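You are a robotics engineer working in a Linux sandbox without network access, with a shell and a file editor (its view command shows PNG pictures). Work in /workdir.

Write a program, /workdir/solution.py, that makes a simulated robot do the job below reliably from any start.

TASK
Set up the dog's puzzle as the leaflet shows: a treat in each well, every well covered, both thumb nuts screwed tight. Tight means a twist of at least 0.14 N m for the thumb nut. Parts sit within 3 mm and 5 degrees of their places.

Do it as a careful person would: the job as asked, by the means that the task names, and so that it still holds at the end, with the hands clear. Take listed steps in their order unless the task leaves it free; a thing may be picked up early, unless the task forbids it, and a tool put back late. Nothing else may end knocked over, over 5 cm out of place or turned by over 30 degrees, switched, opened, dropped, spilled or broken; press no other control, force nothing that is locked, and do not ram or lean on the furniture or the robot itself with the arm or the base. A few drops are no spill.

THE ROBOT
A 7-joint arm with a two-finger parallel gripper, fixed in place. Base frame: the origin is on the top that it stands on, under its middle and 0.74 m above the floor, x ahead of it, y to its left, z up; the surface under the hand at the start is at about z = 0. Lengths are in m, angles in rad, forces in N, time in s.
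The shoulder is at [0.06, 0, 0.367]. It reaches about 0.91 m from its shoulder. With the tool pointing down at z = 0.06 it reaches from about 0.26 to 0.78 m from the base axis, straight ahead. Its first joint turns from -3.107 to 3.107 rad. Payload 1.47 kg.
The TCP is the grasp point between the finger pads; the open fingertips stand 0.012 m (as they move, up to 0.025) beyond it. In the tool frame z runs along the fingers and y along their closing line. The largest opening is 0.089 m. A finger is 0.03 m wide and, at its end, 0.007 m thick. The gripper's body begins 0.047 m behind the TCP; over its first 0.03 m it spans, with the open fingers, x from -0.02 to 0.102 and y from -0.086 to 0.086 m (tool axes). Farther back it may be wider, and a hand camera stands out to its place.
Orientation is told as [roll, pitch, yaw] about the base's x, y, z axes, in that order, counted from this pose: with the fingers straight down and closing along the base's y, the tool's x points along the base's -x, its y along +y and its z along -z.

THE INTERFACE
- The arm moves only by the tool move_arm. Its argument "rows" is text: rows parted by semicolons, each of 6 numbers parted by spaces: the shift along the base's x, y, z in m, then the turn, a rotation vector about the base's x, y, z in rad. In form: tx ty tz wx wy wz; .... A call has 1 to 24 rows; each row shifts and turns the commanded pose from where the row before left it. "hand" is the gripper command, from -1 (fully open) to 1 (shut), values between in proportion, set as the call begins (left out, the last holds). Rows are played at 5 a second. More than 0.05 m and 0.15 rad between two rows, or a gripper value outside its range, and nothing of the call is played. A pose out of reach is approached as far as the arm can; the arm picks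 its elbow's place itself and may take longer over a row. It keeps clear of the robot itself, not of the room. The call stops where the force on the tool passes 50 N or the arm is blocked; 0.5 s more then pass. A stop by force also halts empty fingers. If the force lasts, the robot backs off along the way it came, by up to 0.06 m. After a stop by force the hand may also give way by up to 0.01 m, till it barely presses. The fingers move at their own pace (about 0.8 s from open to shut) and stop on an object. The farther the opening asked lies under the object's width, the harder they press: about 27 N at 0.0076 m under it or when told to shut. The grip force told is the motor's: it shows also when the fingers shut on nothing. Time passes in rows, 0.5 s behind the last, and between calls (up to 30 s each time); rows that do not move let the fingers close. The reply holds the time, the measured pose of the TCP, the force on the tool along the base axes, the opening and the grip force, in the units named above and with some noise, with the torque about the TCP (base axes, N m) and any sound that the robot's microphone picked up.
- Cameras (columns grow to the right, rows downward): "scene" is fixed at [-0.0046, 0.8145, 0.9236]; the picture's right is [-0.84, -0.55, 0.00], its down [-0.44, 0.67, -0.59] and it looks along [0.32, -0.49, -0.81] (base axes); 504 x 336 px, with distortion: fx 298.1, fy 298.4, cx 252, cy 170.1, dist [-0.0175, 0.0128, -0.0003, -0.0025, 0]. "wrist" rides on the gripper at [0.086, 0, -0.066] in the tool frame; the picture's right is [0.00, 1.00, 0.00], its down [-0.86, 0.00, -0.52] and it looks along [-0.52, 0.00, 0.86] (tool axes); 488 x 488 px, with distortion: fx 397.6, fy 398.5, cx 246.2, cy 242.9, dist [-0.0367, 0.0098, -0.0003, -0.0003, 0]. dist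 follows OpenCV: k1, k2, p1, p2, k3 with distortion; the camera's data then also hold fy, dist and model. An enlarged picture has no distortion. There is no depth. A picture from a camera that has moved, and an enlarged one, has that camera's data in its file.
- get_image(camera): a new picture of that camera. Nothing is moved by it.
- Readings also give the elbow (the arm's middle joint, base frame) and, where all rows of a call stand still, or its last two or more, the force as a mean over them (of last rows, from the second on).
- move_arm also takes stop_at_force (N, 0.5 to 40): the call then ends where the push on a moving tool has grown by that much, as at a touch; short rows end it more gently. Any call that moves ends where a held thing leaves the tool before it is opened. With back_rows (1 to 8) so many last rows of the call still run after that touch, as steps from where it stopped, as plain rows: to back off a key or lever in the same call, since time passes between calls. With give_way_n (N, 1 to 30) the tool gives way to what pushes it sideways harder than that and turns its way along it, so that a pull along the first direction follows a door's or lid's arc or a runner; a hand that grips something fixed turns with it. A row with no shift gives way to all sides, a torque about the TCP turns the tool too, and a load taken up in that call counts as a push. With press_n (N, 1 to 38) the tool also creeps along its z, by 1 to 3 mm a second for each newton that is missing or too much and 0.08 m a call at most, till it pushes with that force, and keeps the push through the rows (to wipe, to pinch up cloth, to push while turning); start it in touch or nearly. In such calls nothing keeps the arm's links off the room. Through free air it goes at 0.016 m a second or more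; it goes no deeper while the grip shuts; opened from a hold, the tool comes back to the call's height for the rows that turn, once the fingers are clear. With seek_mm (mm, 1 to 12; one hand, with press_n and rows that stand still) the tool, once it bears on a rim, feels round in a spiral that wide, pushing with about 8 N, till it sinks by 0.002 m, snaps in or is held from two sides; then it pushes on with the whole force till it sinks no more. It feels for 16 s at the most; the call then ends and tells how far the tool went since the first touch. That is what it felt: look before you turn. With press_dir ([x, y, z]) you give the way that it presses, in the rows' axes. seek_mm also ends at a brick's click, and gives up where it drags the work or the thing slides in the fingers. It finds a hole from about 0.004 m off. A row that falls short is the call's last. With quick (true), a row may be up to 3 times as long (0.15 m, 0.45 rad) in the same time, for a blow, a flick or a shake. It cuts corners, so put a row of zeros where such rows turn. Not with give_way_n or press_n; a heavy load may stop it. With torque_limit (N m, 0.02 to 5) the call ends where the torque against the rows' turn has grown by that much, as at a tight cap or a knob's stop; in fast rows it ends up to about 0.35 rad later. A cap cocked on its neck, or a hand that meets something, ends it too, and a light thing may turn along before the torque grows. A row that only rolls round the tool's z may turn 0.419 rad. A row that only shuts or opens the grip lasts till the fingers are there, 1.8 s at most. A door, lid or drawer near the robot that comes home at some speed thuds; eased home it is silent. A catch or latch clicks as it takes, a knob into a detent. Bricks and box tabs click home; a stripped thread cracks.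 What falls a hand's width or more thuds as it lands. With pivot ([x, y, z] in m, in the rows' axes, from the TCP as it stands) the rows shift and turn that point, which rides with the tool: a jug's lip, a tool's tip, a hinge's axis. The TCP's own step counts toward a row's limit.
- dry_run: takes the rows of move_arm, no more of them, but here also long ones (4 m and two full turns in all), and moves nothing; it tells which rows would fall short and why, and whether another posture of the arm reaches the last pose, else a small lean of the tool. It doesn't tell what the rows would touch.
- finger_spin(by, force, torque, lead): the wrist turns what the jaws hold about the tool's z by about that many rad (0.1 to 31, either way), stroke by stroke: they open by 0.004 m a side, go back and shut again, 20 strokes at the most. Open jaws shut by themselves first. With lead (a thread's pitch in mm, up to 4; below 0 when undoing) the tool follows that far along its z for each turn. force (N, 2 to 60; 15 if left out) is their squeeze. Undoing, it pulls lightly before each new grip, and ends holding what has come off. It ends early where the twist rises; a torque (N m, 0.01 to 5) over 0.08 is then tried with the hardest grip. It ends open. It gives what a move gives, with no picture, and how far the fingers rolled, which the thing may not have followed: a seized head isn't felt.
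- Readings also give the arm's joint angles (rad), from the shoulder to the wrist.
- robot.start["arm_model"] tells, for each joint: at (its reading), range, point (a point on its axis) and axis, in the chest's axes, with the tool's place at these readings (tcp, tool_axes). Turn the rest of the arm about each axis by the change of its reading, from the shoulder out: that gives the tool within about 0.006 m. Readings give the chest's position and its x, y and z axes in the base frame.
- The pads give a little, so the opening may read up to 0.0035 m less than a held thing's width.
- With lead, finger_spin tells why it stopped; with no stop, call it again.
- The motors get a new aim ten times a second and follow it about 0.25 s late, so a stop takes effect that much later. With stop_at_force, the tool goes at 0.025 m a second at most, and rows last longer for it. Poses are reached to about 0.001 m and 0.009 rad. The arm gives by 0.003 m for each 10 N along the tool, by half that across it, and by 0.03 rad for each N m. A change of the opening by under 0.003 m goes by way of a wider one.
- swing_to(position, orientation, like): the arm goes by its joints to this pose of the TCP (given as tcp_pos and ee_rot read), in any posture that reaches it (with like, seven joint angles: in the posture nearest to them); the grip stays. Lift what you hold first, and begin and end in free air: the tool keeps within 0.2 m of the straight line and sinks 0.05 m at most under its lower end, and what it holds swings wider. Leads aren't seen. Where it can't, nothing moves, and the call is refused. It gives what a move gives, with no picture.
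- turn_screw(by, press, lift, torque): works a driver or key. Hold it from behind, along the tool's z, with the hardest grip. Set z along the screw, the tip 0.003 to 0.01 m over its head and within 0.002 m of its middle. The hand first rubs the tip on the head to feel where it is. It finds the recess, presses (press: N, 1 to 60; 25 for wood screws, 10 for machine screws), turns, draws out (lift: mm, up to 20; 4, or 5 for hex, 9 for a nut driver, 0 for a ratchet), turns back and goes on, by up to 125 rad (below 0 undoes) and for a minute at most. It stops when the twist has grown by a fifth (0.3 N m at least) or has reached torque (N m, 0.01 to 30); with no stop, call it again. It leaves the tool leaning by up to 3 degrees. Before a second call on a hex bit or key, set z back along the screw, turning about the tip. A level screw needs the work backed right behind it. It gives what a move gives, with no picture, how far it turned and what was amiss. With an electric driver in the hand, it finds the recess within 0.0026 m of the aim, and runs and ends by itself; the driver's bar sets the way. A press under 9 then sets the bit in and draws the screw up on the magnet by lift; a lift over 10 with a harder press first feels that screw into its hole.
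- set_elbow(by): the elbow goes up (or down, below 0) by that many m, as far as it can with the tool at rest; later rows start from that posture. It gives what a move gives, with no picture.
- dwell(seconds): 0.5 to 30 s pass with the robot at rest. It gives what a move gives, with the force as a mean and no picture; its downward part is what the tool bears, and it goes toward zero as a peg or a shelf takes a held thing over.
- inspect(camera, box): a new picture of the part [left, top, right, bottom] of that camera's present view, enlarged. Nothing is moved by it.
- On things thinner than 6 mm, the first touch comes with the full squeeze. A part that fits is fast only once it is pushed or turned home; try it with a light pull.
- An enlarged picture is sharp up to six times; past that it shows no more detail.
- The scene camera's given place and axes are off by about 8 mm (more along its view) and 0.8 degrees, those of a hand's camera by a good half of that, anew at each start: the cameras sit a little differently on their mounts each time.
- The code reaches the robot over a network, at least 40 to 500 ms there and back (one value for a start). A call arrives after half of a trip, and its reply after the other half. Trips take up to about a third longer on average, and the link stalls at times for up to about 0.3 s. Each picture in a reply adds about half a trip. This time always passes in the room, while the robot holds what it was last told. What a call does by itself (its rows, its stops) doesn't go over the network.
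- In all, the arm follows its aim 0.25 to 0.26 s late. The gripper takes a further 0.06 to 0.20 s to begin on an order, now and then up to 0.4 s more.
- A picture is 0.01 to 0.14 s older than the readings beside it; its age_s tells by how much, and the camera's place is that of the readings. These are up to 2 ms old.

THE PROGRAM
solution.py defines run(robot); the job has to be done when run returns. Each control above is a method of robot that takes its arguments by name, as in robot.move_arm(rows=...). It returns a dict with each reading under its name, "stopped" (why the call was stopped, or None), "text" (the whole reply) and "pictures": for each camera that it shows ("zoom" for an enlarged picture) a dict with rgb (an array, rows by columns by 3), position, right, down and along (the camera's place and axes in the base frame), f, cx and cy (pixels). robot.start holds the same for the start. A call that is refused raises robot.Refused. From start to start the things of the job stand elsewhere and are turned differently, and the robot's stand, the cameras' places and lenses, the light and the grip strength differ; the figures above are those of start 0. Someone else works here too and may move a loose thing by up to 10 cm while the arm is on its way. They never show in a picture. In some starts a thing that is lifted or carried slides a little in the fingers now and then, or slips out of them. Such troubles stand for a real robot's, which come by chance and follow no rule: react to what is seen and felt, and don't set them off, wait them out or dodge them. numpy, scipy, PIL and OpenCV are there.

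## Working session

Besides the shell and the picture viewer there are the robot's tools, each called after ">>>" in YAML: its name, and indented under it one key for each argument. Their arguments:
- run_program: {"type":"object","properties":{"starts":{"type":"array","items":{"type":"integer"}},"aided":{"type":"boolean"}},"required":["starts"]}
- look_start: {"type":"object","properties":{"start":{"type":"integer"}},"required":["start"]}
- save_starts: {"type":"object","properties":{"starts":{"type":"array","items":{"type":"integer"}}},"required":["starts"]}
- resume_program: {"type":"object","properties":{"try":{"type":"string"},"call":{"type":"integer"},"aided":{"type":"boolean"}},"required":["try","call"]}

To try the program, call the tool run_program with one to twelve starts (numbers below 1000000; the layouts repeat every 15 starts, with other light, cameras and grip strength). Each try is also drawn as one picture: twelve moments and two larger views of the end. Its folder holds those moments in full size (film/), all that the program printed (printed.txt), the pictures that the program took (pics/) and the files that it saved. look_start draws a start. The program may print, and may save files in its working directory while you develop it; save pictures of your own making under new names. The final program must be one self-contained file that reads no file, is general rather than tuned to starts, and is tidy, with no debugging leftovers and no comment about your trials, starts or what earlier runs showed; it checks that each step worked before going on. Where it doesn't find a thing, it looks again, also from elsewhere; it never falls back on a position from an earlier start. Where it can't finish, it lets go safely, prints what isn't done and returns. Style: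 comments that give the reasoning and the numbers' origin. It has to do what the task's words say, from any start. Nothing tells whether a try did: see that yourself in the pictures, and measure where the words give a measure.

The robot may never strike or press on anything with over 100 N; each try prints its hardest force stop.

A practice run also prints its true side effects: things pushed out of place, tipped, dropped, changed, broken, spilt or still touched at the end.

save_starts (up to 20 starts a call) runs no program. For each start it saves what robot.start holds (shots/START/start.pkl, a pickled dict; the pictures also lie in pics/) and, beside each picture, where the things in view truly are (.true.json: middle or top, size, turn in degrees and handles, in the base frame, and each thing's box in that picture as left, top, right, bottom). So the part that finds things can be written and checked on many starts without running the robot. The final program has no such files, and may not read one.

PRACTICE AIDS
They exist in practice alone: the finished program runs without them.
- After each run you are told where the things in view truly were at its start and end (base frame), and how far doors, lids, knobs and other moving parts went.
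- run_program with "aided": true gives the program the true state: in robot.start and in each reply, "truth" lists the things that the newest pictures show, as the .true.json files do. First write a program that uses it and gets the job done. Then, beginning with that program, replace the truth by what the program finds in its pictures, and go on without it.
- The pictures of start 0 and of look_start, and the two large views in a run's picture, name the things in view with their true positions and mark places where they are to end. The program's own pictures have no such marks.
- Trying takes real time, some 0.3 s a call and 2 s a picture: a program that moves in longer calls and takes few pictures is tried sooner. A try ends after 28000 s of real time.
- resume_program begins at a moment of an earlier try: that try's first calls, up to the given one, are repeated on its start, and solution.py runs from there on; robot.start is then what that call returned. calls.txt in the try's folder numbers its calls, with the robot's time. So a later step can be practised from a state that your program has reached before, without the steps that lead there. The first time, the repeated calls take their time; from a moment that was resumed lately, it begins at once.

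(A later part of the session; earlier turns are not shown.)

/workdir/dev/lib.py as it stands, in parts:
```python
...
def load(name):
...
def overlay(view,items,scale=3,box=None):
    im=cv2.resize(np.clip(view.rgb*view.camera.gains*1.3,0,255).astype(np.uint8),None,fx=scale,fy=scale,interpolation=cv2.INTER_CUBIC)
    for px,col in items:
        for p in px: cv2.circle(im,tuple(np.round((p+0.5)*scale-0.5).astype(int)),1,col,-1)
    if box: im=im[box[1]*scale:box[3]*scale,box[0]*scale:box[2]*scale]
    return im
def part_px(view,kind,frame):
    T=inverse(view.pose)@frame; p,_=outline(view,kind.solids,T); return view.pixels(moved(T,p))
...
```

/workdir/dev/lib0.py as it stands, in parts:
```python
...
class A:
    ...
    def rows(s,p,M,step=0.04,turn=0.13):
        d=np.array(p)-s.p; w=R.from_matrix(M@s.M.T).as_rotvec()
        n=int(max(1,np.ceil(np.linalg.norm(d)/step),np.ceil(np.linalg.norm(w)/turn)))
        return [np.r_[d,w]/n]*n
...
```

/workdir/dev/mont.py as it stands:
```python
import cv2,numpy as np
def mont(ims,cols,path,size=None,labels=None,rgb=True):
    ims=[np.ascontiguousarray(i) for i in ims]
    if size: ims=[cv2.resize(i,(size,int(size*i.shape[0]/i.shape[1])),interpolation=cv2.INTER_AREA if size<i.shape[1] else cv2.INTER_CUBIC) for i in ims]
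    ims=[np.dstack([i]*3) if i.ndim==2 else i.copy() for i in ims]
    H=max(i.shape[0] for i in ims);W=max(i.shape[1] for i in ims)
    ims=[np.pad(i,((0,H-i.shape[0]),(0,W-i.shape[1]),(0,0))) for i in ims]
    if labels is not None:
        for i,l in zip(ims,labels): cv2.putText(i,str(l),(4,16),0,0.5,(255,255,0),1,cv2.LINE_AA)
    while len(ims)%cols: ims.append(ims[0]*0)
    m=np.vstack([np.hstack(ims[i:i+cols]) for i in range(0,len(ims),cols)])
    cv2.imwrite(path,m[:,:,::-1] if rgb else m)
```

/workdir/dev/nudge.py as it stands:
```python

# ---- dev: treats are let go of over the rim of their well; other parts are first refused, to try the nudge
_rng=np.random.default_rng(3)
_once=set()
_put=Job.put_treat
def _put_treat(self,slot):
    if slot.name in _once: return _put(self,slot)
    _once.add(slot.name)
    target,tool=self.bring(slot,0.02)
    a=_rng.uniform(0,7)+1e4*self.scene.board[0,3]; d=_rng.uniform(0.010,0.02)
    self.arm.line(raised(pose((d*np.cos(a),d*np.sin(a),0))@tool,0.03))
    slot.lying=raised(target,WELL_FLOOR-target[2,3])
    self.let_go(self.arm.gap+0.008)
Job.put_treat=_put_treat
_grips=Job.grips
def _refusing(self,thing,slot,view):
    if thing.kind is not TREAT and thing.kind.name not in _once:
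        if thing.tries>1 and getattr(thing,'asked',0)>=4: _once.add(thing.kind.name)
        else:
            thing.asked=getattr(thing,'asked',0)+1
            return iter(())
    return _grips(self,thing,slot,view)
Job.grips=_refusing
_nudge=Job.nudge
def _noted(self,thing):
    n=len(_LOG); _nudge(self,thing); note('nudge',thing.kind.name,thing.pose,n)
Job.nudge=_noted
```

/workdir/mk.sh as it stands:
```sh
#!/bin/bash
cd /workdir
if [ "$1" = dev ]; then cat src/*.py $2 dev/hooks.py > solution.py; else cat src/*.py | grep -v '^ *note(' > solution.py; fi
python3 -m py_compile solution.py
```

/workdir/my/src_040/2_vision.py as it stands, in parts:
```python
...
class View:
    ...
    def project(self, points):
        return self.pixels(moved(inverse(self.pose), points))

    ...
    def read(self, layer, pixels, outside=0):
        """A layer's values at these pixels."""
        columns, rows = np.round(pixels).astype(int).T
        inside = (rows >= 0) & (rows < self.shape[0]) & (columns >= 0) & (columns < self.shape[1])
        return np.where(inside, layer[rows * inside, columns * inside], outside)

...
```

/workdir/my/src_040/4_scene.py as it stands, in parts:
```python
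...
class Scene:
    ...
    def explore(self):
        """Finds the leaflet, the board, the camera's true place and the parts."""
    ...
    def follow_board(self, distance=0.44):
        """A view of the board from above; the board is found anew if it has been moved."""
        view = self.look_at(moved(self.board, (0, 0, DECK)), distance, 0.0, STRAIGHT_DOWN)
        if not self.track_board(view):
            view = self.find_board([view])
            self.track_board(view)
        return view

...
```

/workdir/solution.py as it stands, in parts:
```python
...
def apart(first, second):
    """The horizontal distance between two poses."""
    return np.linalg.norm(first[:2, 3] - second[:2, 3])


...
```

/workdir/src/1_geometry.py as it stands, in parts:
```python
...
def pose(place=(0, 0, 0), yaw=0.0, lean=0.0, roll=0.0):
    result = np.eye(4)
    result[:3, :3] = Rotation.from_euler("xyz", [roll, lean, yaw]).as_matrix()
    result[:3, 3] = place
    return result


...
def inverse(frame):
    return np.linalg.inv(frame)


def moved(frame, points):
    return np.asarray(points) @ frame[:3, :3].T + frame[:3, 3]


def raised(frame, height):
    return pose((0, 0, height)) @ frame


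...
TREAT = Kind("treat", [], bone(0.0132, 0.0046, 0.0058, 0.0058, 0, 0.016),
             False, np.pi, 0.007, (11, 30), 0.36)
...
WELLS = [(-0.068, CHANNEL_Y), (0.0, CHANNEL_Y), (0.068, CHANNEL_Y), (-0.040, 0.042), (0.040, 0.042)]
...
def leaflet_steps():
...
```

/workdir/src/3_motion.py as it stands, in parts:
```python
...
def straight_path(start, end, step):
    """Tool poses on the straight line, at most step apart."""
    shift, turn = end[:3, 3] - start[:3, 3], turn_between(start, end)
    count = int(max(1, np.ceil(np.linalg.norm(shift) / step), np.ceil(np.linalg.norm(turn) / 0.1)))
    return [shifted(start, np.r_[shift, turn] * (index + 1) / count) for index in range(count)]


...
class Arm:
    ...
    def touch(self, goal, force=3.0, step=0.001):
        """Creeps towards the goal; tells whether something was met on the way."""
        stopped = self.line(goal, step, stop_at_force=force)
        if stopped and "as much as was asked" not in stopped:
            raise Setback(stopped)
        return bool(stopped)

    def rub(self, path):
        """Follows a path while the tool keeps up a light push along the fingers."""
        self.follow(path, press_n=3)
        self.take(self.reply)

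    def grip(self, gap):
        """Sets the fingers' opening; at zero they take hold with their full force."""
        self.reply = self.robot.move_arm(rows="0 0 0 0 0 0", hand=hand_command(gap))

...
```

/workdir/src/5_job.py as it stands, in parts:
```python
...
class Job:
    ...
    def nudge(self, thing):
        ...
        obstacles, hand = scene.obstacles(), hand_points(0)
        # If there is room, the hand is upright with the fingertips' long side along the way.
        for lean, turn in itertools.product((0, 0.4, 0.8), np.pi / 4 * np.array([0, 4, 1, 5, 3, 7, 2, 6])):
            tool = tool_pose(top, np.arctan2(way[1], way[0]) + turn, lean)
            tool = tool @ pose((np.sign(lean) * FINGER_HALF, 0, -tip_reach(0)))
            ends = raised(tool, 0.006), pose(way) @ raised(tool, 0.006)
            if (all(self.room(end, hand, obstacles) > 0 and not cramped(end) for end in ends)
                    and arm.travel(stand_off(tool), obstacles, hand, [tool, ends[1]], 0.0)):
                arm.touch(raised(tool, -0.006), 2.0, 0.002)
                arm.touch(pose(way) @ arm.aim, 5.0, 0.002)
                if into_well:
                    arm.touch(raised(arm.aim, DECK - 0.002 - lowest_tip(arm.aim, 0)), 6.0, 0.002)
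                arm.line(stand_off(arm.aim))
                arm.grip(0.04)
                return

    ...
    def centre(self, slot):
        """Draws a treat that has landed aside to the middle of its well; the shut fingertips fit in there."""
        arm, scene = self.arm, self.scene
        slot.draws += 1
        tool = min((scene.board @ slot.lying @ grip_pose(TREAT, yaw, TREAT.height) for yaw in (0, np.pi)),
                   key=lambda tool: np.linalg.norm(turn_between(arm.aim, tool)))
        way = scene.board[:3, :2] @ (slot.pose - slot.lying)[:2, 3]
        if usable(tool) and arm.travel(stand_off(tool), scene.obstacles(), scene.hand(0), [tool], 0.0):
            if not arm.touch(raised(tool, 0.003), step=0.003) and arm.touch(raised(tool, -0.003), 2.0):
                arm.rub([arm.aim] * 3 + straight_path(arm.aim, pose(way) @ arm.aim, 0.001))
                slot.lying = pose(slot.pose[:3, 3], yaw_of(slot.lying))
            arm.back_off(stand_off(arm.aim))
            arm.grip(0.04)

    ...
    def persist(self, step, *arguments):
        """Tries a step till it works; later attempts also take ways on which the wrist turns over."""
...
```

```bash
cd /workdir && python3 - <<'EOF'
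exec(open('dev/lib.py').read())
for s in (16,20,23):
    L=pickle.load(open(f'runs/042_start{s}/log.pkl','rb'))
    T=[e['reply']['truth'] for e in L['log'] if e['reply'].get('truth')][-1]
    b=[t for t in T if t['name']=='puzzle board'][0]
    B=pose((*b['centre'][:2],0),np.radians(b['yaw'])); o=[]
    for t in T:
        if t['name']=='bone treat':
            p=moved(inverse(B),t['centre'])[:2]; w=min(WELLS,key=lambda w:np.linalg.norm(p-w)); o.append(np.round(1000*(p-w),1).tolist())
    print(s,o)
L,cam,V=load('042_start16'); ims=[]
for n in (112,121):
    v=V[n]; nt=[x for x in L['notes'] if x[0]==n and x[1]=='fitted'][0]; b=[x for x in L['notes'] if x[0]==n and x[1]=='track'][0][2]
    P=b@leaflet_steps()[2].pose@nt[3]; x,y=v.project(P[:3,3][None])[0].astype(int); h=70
    ims.append(overlay(v,[],4,(x-h,y-h,x+h,y+h))); ims.append(overlay(v,[(part_px(v,TREAT,P),(255,0,255))],4,(x-h,y-h,x+h,y+h)))
mont(ims,4,'my/show.png',380)
EOF
```

```text
16 [[-0.2, 0.4], [0.2, -0.8], [0.0, 0.7], [-1.0, -3.1], [-1.9, 0.6]]
20 [[-0.3, 1.2], [0.6, 0.1], [0.4, 1.5], [0.3, -0.2], [-0.8, -0.8]]
23 [[0.7, 0.8], [-0.8, 1.7], [-0.7, -1.7], [-0.2, -0.0], [-0.2, 0.2]]
```

View /workdir/my/show.png

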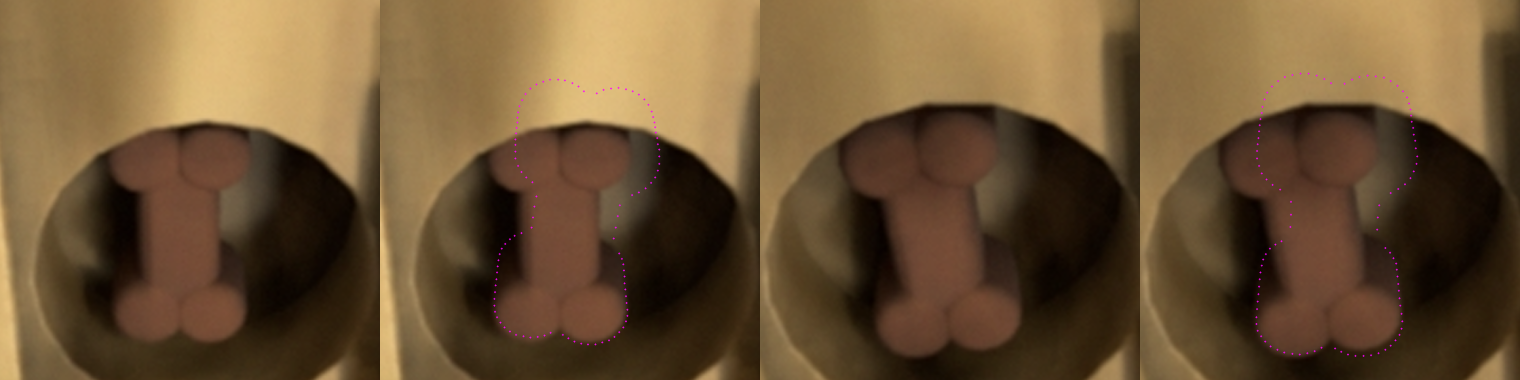

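```bash
cd /workdir && python3 - <<'EOF'
exec(open('dev/lib.py').read())
import os
for d in sorted(glob.glob('runs/0[23]*')):
    if not os.path.exists(d+'/log.pkl') or not os.path.exists(d+'/solution.py') or '_noted' not in open(d+'/solution.py').read(): continue
    L=pickle.load(open(d+'/log.pkl','rb')); N=L['notes']
    for i,n in enumerate(N):
        if n[1]=='nudge':
            nx=[m for m in N[i+1:] if m[1] in('fallen','measure') and m[2]==n[2]][:1]
            ev=[(e['reply']['wrist_force'][2],bool(e['reply']['stopped'])) for e in L['log'] if n[4]<e['n']<=n[0] and e['call']=='move_arm' and 'touch' in e['stack']]
            print(d[5:],n[0],n[2],'moved %.0f mm'%(1000*apart(n[3],nx[0][3])) if nx else '?',ev)
    del L
EOF
```

```text
032_start50 320 treat moved 0 mm [(0.6, True), (0.4, False), (1.6, True)]
032_start50 343 treat moved 0 mm [(1.0, True), (-0.7, False), (2.3, True)]
032_start50 365 treat moved 1 mm [(0.0, True), (1.8, True), (11.2, True)]
032_start50 392 treat moved 0 mm [(1.2, True), (-0.4, False), (1.1, True)]
032_start50 414 treat moved 1 mm [(0.9, True), (2.9, True), (2.8, True)]
032_start50 441 treat moved 0 mm [(0.8, True), (-0.4, False), (0.8, True)]
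032_start50 464 treat ? [(1.2, True), (-0.2, False), (1.9, True)]
032_start53 104 treat moved 16 mm [(1.2, True), (-0.6, False), (1.1, True)]
032_start53 127 treat moved 0 mm [(0.3, True), (0.2, False), (2.3, True)]
032_start53 150 treat moved 1 mm [(0.8, True), (0.2, False), (2.1, True)]
032_start53 173 treat moved 15 mm [(0.0, True), (0.0, False), (1.7, True)]
032_start53 196 treat moved 3 mm [(1.1, True), (0.2, False), (1.7, True)]
032_start53 219 treat moved 13 mm [(1.4, True), (0.7, False), (1.3, True)]
032_start53 543 treat moved 2 mm [(0.2, True), (-0.5, False), (1.2, True)]
032_start53 565 treat moved 1 mm [(0.1, True), (-0.4, False), (1.4, True)]
032_start53 588 treat moved 1 mm [(0.1, True), (-0.2, False), (1.4, True)]
032_start53 611 treat moved 7 mm [(0.8, True), (0.8, False), (0.1, False)]
032_start53 644 slider moved 359 mm [(0.2, True), (0.0, False)]
032_start53 662 slider moved 359 mm [(-0.1, True), (0.4, False)]
032_start53 739 bone block moved 4 mm [(0.6, True), (0.1, False)]
032_start53 838 swing cover moved 394 mm [(0.2, True), (0.8, False)]
032_start53 856 swing cover moved 395 mm [(0.2, True), (0.5, False)]
032_start53 940 thumb nut moved 194 mm [(2.2, True), (3.0, False)]
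032_start53 961 thumb nut moved 4 mm [(0.5, True), (-0.1, False)]
032_start54 204 treat moved 1 mm [(0.5, True), (2.3, False), (1.8, True)]
032_start54 229 treat moved 1 mm [(-0.1, True), (-0.5, False), (1.3, True)]
032_start54 254 treat moved 0 mm [(0.4, True), (2.9, False), (1.4, True)]
032_start54 279 treat moved 0 mm [(1.6, True), (1.2, False), (2.9, True)]
032_start54 304 treat moved 1 mm [(0.0, True), (3.0, False), (2.1, True)]
032_start54 329 treat moved 0 mm [(-0.4, True), (2.2, False), (1.3, True)]
032_start54 354 treat ? [(0.4, True), (-0.5, False), (0.3, True)]
032_start55 111 treat moved 13 mm [(1.2, True), (3.0, False), (2.0, True)]
032_start55 302 treat moved 8 mm [(1.2, True), (0.4, False), (0.0, False)]
032_start55 377 treat moved 1 mm [(0.7, True), (-0.8, False), (1.4, True)]
032_start55 401 treat moved 2 mm [(0.8, True), (0.3, False), (1.3, True)]
032_start55 425 treat moved 2 mm [(0.7, True), (0.2, False), (2.0, True)]
032_start55 449 treat moved 8 mm [(-0.5, True), (1.2, False), (1.1, False)]
032_start55 474 treat moved 7 mm [(0.7, False), (0.9, True), (-0.1, False), (0.0, False)]
032_start55 547 slider moved 137 mm [(0.6, True), (0.8, False)]
032_start55 569 slider moved 137 mm [(0.5, True), (2.8, False)]
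032_start55 649 bone block moved 31 mm [(0.7, True), (2.4, False)]
032_start55 726 swing cover moved 203 mm [(0.3, True), (0.3, False)]
032_start55 750 swing cover moved 3 mm [(0.2, True), (0.1, False)]
032_start55 925 thumb nut moved 94 mm [(1.1, True), (-0.7, True)]
032_start55 946 thumb nut moved 92 mm [(0.4, True), (-0.6, False)]
```

```bash
cd /workdir && python3 - <<'EOF'
p='src/5_job.py'
s=open(p).read()
old='''                arm.touch(raised(tool, -0.006), 2.0, 0.002)
                arm.touch(pose(way) @ arm.aim, 5.0, 0.002)
'''
new='''                if arm.touch(raised(tool, -0.006), 2.0, 0.002):
                    arm.drag(way)
'''
assert s.count(old)==1
s=s.replace(old,new)
old='''                arm.rub([arm.aim] * 3 + straight_path(arm.aim, pose(way) @ arm.aim, 0.001))
'''
new='''                arm.drag(way)
'''
assert s.count(old)==1
s=s.replace(old,new)
open(p,'w').write(s)
p='src/3_motion.py'
s=open(p).read()
old='''    def grip(self, gap):
'''
new='''    def drag(self, way):
        """Draws along what the fingertips rest on; the push builds up in the first rows."""
        self.rub([pose(share * way) @ self.aim for share in np.linspace(-0.25, 1, 16).clip(0)])

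    def grip(self, gap):
'''
assert s.count(old)==1
open(p,'w').write(s.replace(old,new))
EOF
./mk.sh && python3 dev/lint.py; cat > dev/nudge2.py <<'EOF'

def _do(self):
    self.scene.explore()
    for slot in self.scene.slots[:9]: self.persist(self.fill,slot)
    self.scene.follow_board(0.3)
Job.do=_do
EOF
cat dev/nudge.py dev/nudge2.py > /tmp/x.py; ./mk.sh dev /tmp/x.py
```

```text
(no output)
```

>>> run_program:
  starts: [50,53,54,55]
  aided: true

```text
start 50: the program ran to its end; ended at 1302 s after 742 calls; force stops 0; side effects: none; picture: runs/043_start50/film.png
truly, at the start (base frame, m): puzzle board middle [0.224, -0.267, 0.025], turned -167.0 degrees; bone treat middle [0.397, 0.135, 0.008], turned -110.0 degrees; bone treat middle [0.159, -0.059, 0.008], turned -33.0 degrees; bone treat middle [0.295, 0.092, 0.008], turned 9.0 degrees; bone treat middle [0.314, -0.001, 0.012], turned -95.0 degrees; bone treat middle [0.479, -0.131, 0.008], turned -11.0 degrees; puzzle slider middle [0.246, -0.504, 0.014], turned -60.0 degrees; swing cover middle [0.182, -0.774, 0.015], turned 140.0 degrees; puzzle slider middle [0.442, -0.229, 0.014], turned 26.0 degrees; swing cover middle [0.498, -0.631, 0.015], turned 30.0 degrees; bone block middle [0.385, -0.457, 0.016], turned -50.0 degrees; thumb nut middle [0.494, 0.05, 0.008], turned -98.0 degrees; thumb nut middle [0.489, 0.172, 0.008], turned 136.0 degrees
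truly, at the end (base frame, m): puzzle board middle [0.224, -0.267, 0.025], turned -167.0 degrees; bone treat middle [0.196, -0.317, 0.017], turned 14.0 degrees; puzzle slider middle [0.281, -0.21, 0.046], turned 13.0 degrees; swing cover middle [0.181, -0.747, 0.015], turned 140.0 degrees; puzzle slider middle [0.149, -0.242, 0.046], turned 13.0 degrees; swing cover middle [0.297, -0.293, 0.047], turned -166.0 degrees; bone block middle [0.215, -0.226, 0.048], turned 14.0 degrees; treat tray middle [0.305, -0.05, 0.005], turned -90.0 degrees; dog puzzle leaflet middle [0.624, -0.25, 0.133], turned -90.0 degrees
179 Setback: the treat in the front middle well is not where it was put.
195 Setback: the treat has fallen into a well.
246 Setback: the treat in the front right well is not where it was put.
262 Setback: the treat has fallen into a well.
302 Setback: the treat in the back left well is not where it was put.
392 Setback: the treat in the back right well is not where it was put.
452 Setback: the slider cannot be reached.
465 Setback: the slider cannot be reached.
471 Setback: the slider cannot be reached.
485 Setback: the slider cannot be reached.
491 Setback: the slider cannot be reached.
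497 Setback: the slider cannot be reached.
562 Setback: the bone block cannot be reached.
575 Setback: the bone block cannot be reached.
581 Setback: the bone block cannot be reached.
587 Setback: the bone block cannot be reached.
615 Setback: the swing cover cannot be reached.
627 Setback: the swing cover cannot be reached.
633 Setback: the swing cover cannot be reached.
645 Setback: the swing cover cannot be reached.
651 Setback: the swing cover cannot be reached.
657 Setback: the swing cover cannot be reached.
689 Setback: the part has slipped out of the fingers.
The puzzle is set up.

start 53: the program ran to its end; ended at 1717 s after 859 calls; force stops 0; side effects: none; picture: runs/043_start53/film.png
truly, at the start (base frame, m): puzzle board middle [0.325, -0.278, 0.025], turned -91.0 degrees; bone treat middle [0.304, -0.065, 0.012], turned -159.0 degrees; bone treat middle [0.103, -0.228, 0.008], turned 119.0 degrees; bone treat middle [0.466, 0.096, 0.008], turned -117.0 degrees; bone treat middle [0.385, 0.001, 0.012], turned -78.0 degrees; bone treat middle [0.452, -0.168, 0.008], turned -78.0 degrees; puzzle slider middle [0.473, -0.327, 0.014], turned 63.0 degrees; swing cover middle [0.063, -0.491, 0.015], turned -2.0 degrees; puzzle slider middle [0.231, -0.592, 0.014], turned 176.0 degrees; swing cover middle [0.426, -0.639, 0.015], turned -18.0 degrees; bone block middle [0.574, -0.532, 0.016], turned 5.0 degrees; thumb nut middle [0.459, -0.005, 0.008], turned 162.0 degrees; thumb nut middle [0.288, 0.088, 0.008], turned -5.0 degrees; treat tray middle [0.305, -0.05, 0.005], turned -90.0 degrees; dog puzzle leaflet middle [0.624, -0.25, 0.133], turned -90.0 degrees
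truly, at the end (base frame, m): puzzle board middle [0.325, -0.278, 0.025], turned -91.0 degrees; bone treat middle [0.367, -0.32, 0.017], turned 90.0 degrees; puzzle slider middle [0.283, -0.21, 0.046], turned 89.0 degrees; swing cover middle [0.368, -0.213, 0.047], turned -90.0 degrees; puzzle slider middle [0.282, -0.345, 0.046], turned -90.0 degrees; swing cover middle [0.426, -0.612, 0.015], turned -18.0 degrees; bone block middle [0.282, -0.278, 0.048], turned -91.0 degrees; thumb nut middle [0.288, 0.088, 0.008], turned -5.0 degrees; treat tray middle [0.305, -0.05, 0.005], turned -90.0 degrees; dog puzzle leaflet middle [0.624, -0.25, 0.133], turned -90.0 degrees
74 Setback: the treat in the front left well is not where it was put.
92 Setback: the treat has fallen into a well.
131 Setback: the treat in the front middle well is not where it was put.
287 Setback: the treat in the front right well is not where it was put.
443 Setback: the treat in the back right well is not where it was put.
497 Setback: the slider cannot be reached.
510 Setback: the slider cannot be reached.
516 Setback: the slider cannot be reached.
529 Setback: the slider cannot be reached.
535 Setback: the slider cannot be reached.
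542 Setback: the slider cannot be reached.
609 Setback: the bone block cannot be reached.
621 Setback: the bone block cannot be reached.
628 Setback: the bone block cannot be reached.
634 Setback: the bone block cannot be reached.
648 Setback: stopped in row 2: the held thing left the tool; the commanded pose is now the measured one.
691 Setback: the part has slipped out of the fingers.
784 Setback: the swing cover cannot be reached.
797 Setback: the swing cover cannot be reached.
803 Setback: the swing cover cannot be reached.
815 Setback: the swing cover cannot be reached.
821 Setback: the swing cover cannot be reached.
828 Setback: the swing cover cannot be reached.
The puzzle is set up.

start 54: the program ran to its end; ended at 1335 s after 786 calls; force stops 0; side effects: none; picture: runs/043_start54/film.png
truly, at the start (base frame, m): puzzle board middle [0.305, -0.39, 0.025], turned -92.0 degrees; bone treat middle [0.155, -0.214, 0.008], turned 45.0 degrees; bone treat middle [0.48, -0.085, 0.008], turned 101.0 degrees; bone treat middle [0.446, -0.442, 0.008], turned -47.0 degrees; bone treat middle [0.281, -0.118, 0.012], turned 113.0 degrees; bone treat middle [0.481, -0.354, 0.008], turned 43.0 degrees; puzzle slider middle [0.455, -0.523, 0.014], turned 26.0 degrees; swing cover middle [0.45, -0.691, 0.015], turned -64.0 degrees; puzzle slider middle [0.125, -0.313, 0.014], turned -114.0 degrees; swing cover middle [0.325, -0.646, 0.015], turned -62.0 degrees; bone block middle [0.146, -0.74, 0.016], turned -56.0 degrees; thumb nut middle [0.31, -0.001, 0.008], turned -79.0 degrees; thumb nut middle [0.461, 0.055, 0.008], turned 104.0 degrees; dog puzzle leaflet middle [0.624, -0.308, 0.133], turned -90.0 degrees; treat tray middle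 [0.305, -0.14, 0.005], turned -95.0 degrees
truly, at the end (base frame, m): puzzle board middle [0.304, -0.39, 0.025], turned -92.0 degrees; bone treat middle [0.345, -0.433, 0.017], turned -91.0 degrees; puzzle slider middle [0.259, -0.457, 0.046], turned 88.0 degrees; swing cover middle [0.45, -0.667, 0.015], turned -63.0 degrees; puzzle slider middle [0.264, -0.32, 0.046], turned -93.0 degrees; swing cover middle [0.348, -0.327, 0.047], turned -92.0 degrees; bone block middle [0.261, -0.389, 0.048], turned -92.0 degrees; thumb nut middle [0.31, -0.001, 0.008], turned -79.0 degrees; treat tray middle [0.305, -0.14, 0.005], turned -95.0 degrees; dog puzzle leaflet middle [0.624, -0.308, 0.133], turned -90.0 degrees
72 Setback: the treat in the front left well is not where it was put.
210 Setback: the treat in the front middle well is not where it was put.
299 Setback: the treat in the front right well is not where it was put.
382 Setback: the treat in the back left well is not where it was put.
467 Setback: the treat in the back right well is not where it was put.
524 Setback: the slider cannot be reached.
536 Setback: the slider cannot be reached.
543 Setback: the slider cannot be reached.
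557 Setback: the slider cannot be reached.
626 Setback: the bone block cannot be reached.
640 Setback: the bone block cannot be reached.
647 Setback: the bone block cannot be reached.
653 Setback: the bone block cannot be reached.
698 Setback: the swing cover cannot be reached.
704 Setback: the swing cover cannot be reached.
716 Setback: the swing cover cannot be reached.
729 Setback: the swing cover cannot be reached.
736 Setback: the swing cover cannot be reached.
748 Setback: the swing cover cannot be reached.
754 Setback: the swing cover cannot be reached.
760 Setback: the swing cover cannot be reached.
The puzzle is set up.

start 55: the program ran to its end; ended at 1551 s after 838 calls; force stops 0; side effects: none; picture: runs/043_start55/film.png
truly, at the start (base frame, m): puzzle board middle [0.328, 0.301, 0.025], turned -7.0 degrees; bone treat middle [0.188, 0.123, 0.008], turned -164.0 degrees; bone treat middle [0.268, 0.439, 0.008], turned 22.0 degrees; bone treat middle [0.195, 0.485, 0.008], turned -83.0 degrees; bone treat middle [-0.006, 0.294, 0.012], turned 71.0 degrees; bone treat middle [0.016, 0.377, 0.012], turned -124.0 degrees; puzzle slider middle [0.524, 0.121, 0.014], turned 84.0 degrees; swing cover middle [0.722, 0.18, 0.015], turned 48.0 degrees; puzzle slider middle [0.388, 0.106, 0.014], turned 39.0 degrees; swing cover middle [0.709, 0.394, 0.015], turned 18.0 degrees; bone block middle [0.585, 0.367, 0.016], turned -55.0 degrees; thumb nut middle [-0.02, 0.516, 0.008], turned 61.0 degrees; thumb nut middle [0.065, 0.477, 0.008], turned 43.0 degrees
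truly, at the end (base frame, m): puzzle board middle [0.328, 0.301, 0.025], turned -7.0 degrees; bone treat middle [0.371, 0.337, 0.02], turned 170.0 degrees; puzzle slider middle [0.39, 0.25, 0.046], turned 173.0 degrees; swing cover middle [0.722, 0.211, 0.015], turned 48.0 degrees; puzzle slider middle [0.255, 0.267, 0.046], turned -7.0 degrees; swing cover middle [0.27, 0.35, 0.047], turned -7.0 degrees; bone block middle [0.323, 0.257, 0.048], turned 173.0 degrees; thumb nut middle [-0.02, 0.516, 0.008], turned 61.0 degrees; thumb nut middle [0.065, 0.477, 0.008], turned 43.0 degrees; treat tray middle [0.051, 0.305, 0.005], turned 0.0 degrees; dog puzzle leaflet middle [0.25, 0.624, 0.133], turned 0.0 degrees
78 Setback: the treat in the front left well is not where it was put.
95 Setback: the treat has fallen into a well.
151 Setback: the treat in the front middle well is not where it was put.
322 Setback: the treat in the back left well is not where it was put.
436 Setback: the slider cannot be reached.
451 Setback: the slider cannot be reached.
457 Setback: the slider cannot be reached.
464 Setback: the slider cannot be reached.
478 Setback: the slider cannot be reached.
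493 Setback: the slider cannot be reached.
499 Setback: the slider cannot be reached.
513 Setback: the slider cannot be reached.
519 Setback: the slider cannot be reached.
526 Setback: the slider cannot be reached.
569 Setback: the slider has been moved.
629 Setback: the bone block cannot be reached.
642 Setback: the bone block cannot be reached.
649 Setback: the bone block cannot be reached.
655 Setback: the bone block cannot be reached.
688 Setback: the swing cover cannot be reached.
751 Setback: the swing cover cannot be reached.
765 Setback: the swing cover cannot be reached.
778 Setback: the swing cover cannot be reached.
788 Setback: the swing cover cannot be reached.
794 Setback: the swing cover cannot be reached.
The puzzle is set up.
```

```bash
cd /workdir && python3 - <<'EOF'
exec(open('dev/lib.py').read())
for d in sorted(glob.glob('runs/043*')):
    L=pickle.load(open(d+'/log.pkl','rb')); N=L['notes']; out=[]
    for i,n in enumerate(N):
        if n[1]=='nudge':
            nx=[m for m in N[i+1:] if m[1] in('fallen','measure') and m[2]==n[2] and apart(m[3],n[3])<0.06][:1]
            ev=[e['reply']['wrist_force'][2] for e in L['log'] if n[4]<e['n']<=n[0] and e['call']=='move_arm' and 'rub' in e['stack']]
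            out.append(f"{n[2][:6]} {1000*apart(n[3],nx[0][3]) if nx else -1:.0f}mm {ev}")
    print(d[5:],'; '.join(out), 'maxF',max(np.linalg.norm(e['reply']['wrist_force']) for e in L['log'] if 'wrist_force' in e['reply']).round())
    del L
EOF
python3 dev/show.py 043_start53 640 720 -k=grip,closed,setback,fallen,held | cut -c1-150;  python3 dev/show.py 043_start50 680 710 -k=grip,closed,setback,fallen,held | cut -c1-150
```

```text
043_start50 slider 30mm [3.0]; slider 28mm [3.2]; bone b 29mm [3.2]; swing  27mm [4.1]; swing  -1mm [5.0] maxF 5.0
043_start53 slider 27mm [2.3]; slider 31mm [1.9]; bone b 27mm [4.7]; swing  30mm [2.8]; swing  -1mm [4.2] maxF 5.0
043_start54 slider 24mm [2.6]; slider 30mm [2.9]; bone b 27mm [4.7]; swing  27mm [5.3]; swing  -1mm [7.7]; swing  30mm [4.4] maxF 8.0
043_start55 slider 30mm [3.3]; slider 30mm [5.3]; slider 22mm [2.9]; slider 30mm [2.4]; bone b 31mm [3.7]; swing  -1mm [3.1]; swing  27mm [0.7] maxF 6.0
640 grip bone block [-2.2  0.  40.3][180.  -17.2  -0. ] False
644 closed 0.026 0.026 19.7 [-0.1 0.6 0.4]
648 setback stopped in row 2: the held thing left the tool; the commanded pose is 
667 fallen bone block [ 133.8 -290.     0.8][  0.7   0.  -89.4] 0.9121 4
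669 grip bone block [ 0.  0. 37.][180.   0.  -0.] False
672 closed 0.0261 0.026 19.6 [1.2 -0.5 0]
676 held bone block [-1.  -0.  38.4][ -0.2  -0.6 179.7] s1.0/m0.23 [-0.7 -0.  37.4][ -0.2  -0.2 179.9]
686 grip bone block [-0. -0. 39.][180.   0. 180.] True
690 closed 0.0265 0.026 19.8 [0 0.7 0.6]
691 setback the part has slipped out of the fingers
706 fallen bone block [ 129.9 -286.6    0.8][ -0.5  -0.5 -74.8] 0.8996 4
709 grip bone block [ 0.  0. 37.][180.   0.  -0.] False
712 closed 0.026 0.026 19.8 [0.4 0 -0.3]
717 held bone block [-0.2 -0.3 38.4][   0.1    0.2 -179.6] s1.0/m0.21 [ 0.7 -0.  37.5][  0.1   0.2 179.8]
684 grip swing cover [-0.  -0.  36.1][180.    0.   17.2] True
688 closed 0.0228 0.0239 27.9 [-0.5 -0.1 0.1]
689 setback the part has slipped out of the fingers
702 fallen swing cover [  11.7 -316.7   -0.2][ -0.4  -0.7 164.2] 0.9573 4
704 grip swing cover [ 0.   0.  35.1][180.   0. 105.] False
707 closed 0.0229 0.02395 28.2 [0.9 -0.3 0.1]
```

```bash
cd /workdir && cat > dev/nudge3.py <<'EOF'

def _refusing(self,thing,slot,view):
    if thing.kind is TREAT and thing.fallen and getattr(thing,'asked',0)<4:
        thing.asked=getattr(thing,'asked',0)+1
        return iter(())
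    return _grips(self,thing,slot,view)
Job.grips=_refusing
def _do(self):
    self.scene.explore()
    for slot in self.scene.slots[:5]: self.persist(self.fill,slot)
    self.scene.follow_board(0.3)
Job.do=_do
EOF
cat dev/nudge.py dev/nudge3.py > /tmp/x.py; ./mk.sh dev /tmp/x.py
```

```text
(no output)
```

>>> run_program:
  starts: [50,53,54]
  aided: true

```text
start 50: the program ran to its end; ended at 655 s after 360 calls; force stops 0; side effects: none; picture: runs/044_start50/film.png
truly, at the start (base frame, m): puzzle board middle [0.224, -0.267, 0.025], turned -167.0 degrees; bone treat middle [0.397, 0.135, 0.008], turned -110.0 degrees; bone treat middle [0.159, -0.059, 0.008], turned -33.0 degrees; bone treat middle [0.295, 0.092, 0.008], turned 9.0 degrees; bone treat middle [0.314, -0.001, 0.012], turned -95.0 degrees; bone treat middle [0.479, -0.131, 0.008], turned -11.0 degrees; puzzle slider middle [0.246, -0.504, 0.014], turned -60.0 degrees; swing cover middle [0.182, -0.774, 0.015], turned 140.0 degrees; puzzle slider middle [0.442, -0.229, 0.014], turned 26.0 degrees; swing cover middle [0.498, -0.631, 0.015], turned 30.0 degrees; bone block middle [0.385, -0.457, 0.016], turned -50.0 degrees; thumb nut middle [0.494, 0.05, 0.008], turned -98.0 degrees; thumb nut middle [0.489, 0.172, 0.008], turned 136.0 degrees
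truly, at the end (base frame, m): puzzle board middle [0.224, -0.267, 0.025], turned -167.0 degrees; bone treat middle [0.274, -0.3, 0.017], turned -164.0 degrees; bone treat middle [0.276, -0.209, 0.02], turned -23.0 degrees; bone treat middle [0.15, -0.242, 0.02], turned 12.0 degrees; bone treat middle [0.212, -0.227, 0.02], turned -116.0 degrees; bone treat middle [0.193, -0.322, 0.017], turned -173.0 degrees; puzzle slider middle [0.246, -0.504, 0.014], turned -60.0 degrees; swing cover middle [0.182, -0.774, 0.015], turned 140.0 degrees; puzzle slider middle [0.442, -0.229, 0.014], turned 26.0 degrees; swing cover middle [0.498, -0.631, 0.015], turned 30.0 degrees; bone block middle [0.385, -0.457, 0.016], turned -50.0 degrees; treat tray middle [0.305, -0.05, 0.005], turned -90.0 degrees; dog puzzle leaflet middle [0.624, -0.25, 0.133], turned -90.0 degrees
107 Setback: the treat in the front left well is not where it was put.
121 Setback: the treat has fallen into a well.
162 Setback: the treat in the front middle well is not where it was put.
178 Setback: the treat has fallen into a well.
314 Setback: the treat in the back right well is not where it was put.
342 Setback: the treat cannot be reached.
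355 Setback: the treat has fallen into a well.
The puzzle is set up.

start 53: the program ran to its end; ended at 1809 s after 797 calls; force stops 0; side effects: none; picture: runs/044_start53/film.png
truly, at the start (base frame, m): puzzle board middle [0.325, -0.278, 0.025], turned -91.0 degrees; bone treat middle [0.304, -0.065, 0.012], turned -159.0 degrees; bone treat middle [0.103, -0.228, 0.008], turned 119.0 degrees; bone treat middle [0.466, 0.096, 0.008], turned -117.0 degrees; bone treat middle [0.385, 0.001, 0.012], turned -78.0 degrees; bone treat middle [0.452, -0.168, 0.008], turned -78.0 degrees; puzzle slider middle [0.473, -0.327, 0.014], turned 63.0 degrees; swing cover middle [0.063, -0.491, 0.015], turned -2.0 degrees; puzzle slider middle [0.231, -0.592, 0.014], turned 176.0 degrees; swing cover middle [0.426, -0.639, 0.015], turned -18.0 degrees; bone block middle [0.574, -0.532, 0.016], turned 5.0 degrees; thumb nut middle [0.459, -0.005, 0.008], turned 162.0 degrees; thumb nut middle [0.288, 0.088, 0.008], turned -5.0 degrees; treat tray middle [0.305, -0.05, 0.005], turned -90.0 degrees; dog puzzle leaflet middle [0.624, -0.25, 0.133], turned -90.0 degrees
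truly, at the end (base frame, m): puzzle board middle [0.325, -0.278, 0.025], turned -91.0 degrees; bone treat middle [0.281, -0.21, 0.017], turned -90.0 degrees; bone treat middle [0.282, -0.346, 0.017], turned -90.0 degrees; bone treat middle [0.366, -0.323, 0.017], turned 89.0 degrees; bone treat middle [0.282, -0.278, 0.017], turned -93.0 degrees; bone treat middle [0.368, -0.243, 0.017], turned -90.0 degrees; puzzle slider middle [0.473, -0.327, 0.014], turned 63.0 degrees; swing cover middle [0.063, -0.491, 0.015], turned -2.0 degrees; puzzle slider middle [0.231, -0.592, 0.014], turned 176.0 degrees; swing cover middle [0.426, -0.639, 0.015], turned -18.0 degrees; bone block middle [0.574, -0.532, 0.016], turned 5.0 degrees; thumb nut middle [0.288, 0.088, 0.008], turned -5.0 degrees; treat tray middle [0.305, -0.05, 0.005], turned -90.0 degrees; dog puzzle leaflet middle [0.624, -0.25, 0.133], turned -90.0 degrees
74 Setback: the treat in the front left well is not where it was put.
103 Setback: the treat cannot be reached.
127 Setback: the treat cannot be reached.
182 Setback: the treat cannot be reached.
205 Setback: the treat cannot be reached.
300 Setback: the treat in the front middle well is not where it was put.
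325 Setback: the treat cannot be reached.
351 Setback: the treat cannot be reached.
404 Setback: the treat cannot be reached.
428 Setback: the treat cannot be reached.
511 Setback: the treat in the front right well is not where it was put.
539 Setback: the treat cannot be reached.
564 Setback: the treat cannot be reached.
654 Setback: the treat in the back left well is not where it was put.
681 Setback: the treat cannot be reached.
705 Setback: the treat cannot be reached.
718 Setback: the treat has fallen into a well.
753 Setback: the treat in the back right well is not where it was put.
779 Setback: the treat cannot be reached.
793 Setback: the treat has fallen into a well.
The puzzle is set up.

start 54: the program ran to its end; ended at 1351 s after 686 calls; force stops 0; side effects: none; picture: runs/044_start54/film.png
truly, at the start (base frame, m): puzzle board middle [0.305, -0.39, 0.025], turned -92.0 degrees; bone treat middle [0.155, -0.214, 0.008], turned 45.0 degrees; bone treat middle [0.48, -0.085, 0.008], turned 101.0 degrees; bone treat middle [0.446, -0.442, 0.008], turned -47.0 degrees; bone treat middle [0.281, -0.118, 0.012], turned 113.0 degrees; bone treat middle [0.481, -0.354, 0.008], turned 43.0 degrees; puzzle slider middle [0.455, -0.523, 0.014], turned 26.0 degrees; swing cover middle [0.45, -0.691, 0.015], turned -64.0 degrees; puzzle slider middle [0.125, -0.313, 0.014], turned -114.0 degrees; swing cover middle [0.325, -0.646, 0.015], turned -62.0 degrees; bone block middle [0.146, -0.74, 0.016], turned -56.0 degrees; thumb nut middle [0.31, -0.001, 0.008], turned -79.0 degrees; thumb nut middle [0.461, 0.055, 0.008], turned 104.0 degrees; dog puzzle leaflet middle [0.624, -0.308, 0.133], turned -90.0 degrees; treat tray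 middle [0.305, -0.14, 0.005], turned -95.0 degrees
truly, at the end (base frame, m): puzzle board middle [0.305, -0.39, 0.025], turned -92.0 degrees; bone treat middle [0.35, -0.352, 0.02], turned 86.0 degrees; bone treat middle [0.347, -0.435, 0.017], turned 95.0 degrees; bone treat middle [0.266, -0.317, 0.017], turned -94.0 degrees; bone treat middle [0.259, -0.457, 0.017], turned 88.0 degrees; bone treat middle [0.261, -0.389, 0.017], turned 87.0 degrees; puzzle slider middle [0.455, -0.523, 0.014], turned 26.0 degrees; swing cover middle [0.45, -0.691, 0.015], turned -64.0 degrees; puzzle slider middle [0.125, -0.313, 0.014], turned -114.0 degrees; swing cover middle [0.325, -0.646, 0.015], turned -62.0 degrees; bone block middle [0.146, -0.74, 0.016], turned -56.0 degrees; thumb nut middle [0.31, -0.001, 0.008], turned -79.0 degrees; treat tray middle [0.305, -0.14, 0.005], turned -95.0 degrees; dog puzzle leaflet middle [0.624, -0.308, 0.133], turned -90.0 degrees
78 Setback: the treat in the front left well is not where it was put.
105 Setback: the treat cannot be reached.
121 Setback: the treat has fallen into a well.
159 Setback: the treat in the front middle well is not where it was put.
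182 Setback: the treat cannot be reached.
207 Setback: the treat cannot be reached.
226 Setback: the fingers met something over the treat.
277 Setback: the treat cannot be reached.
300 Setback: the treat cannot be reached.
381 Setback: the treat in the front right well is not where it was put.
406 Setback: the treat cannot be reached.
430 Setback: the treat cannot be reached.
483 Setback: the treat cannot be reached.
507 Setback: the treat cannot be reached.
621 Setback: the treat in the back right well is not where it was put.
645 Setback: the treat cannot be reached.
669 Setback: the treat cannot be reached.
682 Setback: the treat has fallen into a well.
The puzzle is set up.
```

```bash
cd /workdir && ./mk.sh && python3 dev/lint.py; cp -r src my/src_045; cp solution.py my/final_045.py; grep -nE "note\(|truth|open\(|pickle|start [0-9]|trial runs|TODO|debug" solution.py; wc -l solution.py; rm -f runs/041*/log.pkl; df -h /workdir | tail -1
```

```text
2250 solution.py
/dev/vda        252G   12G   70G  15% /
```

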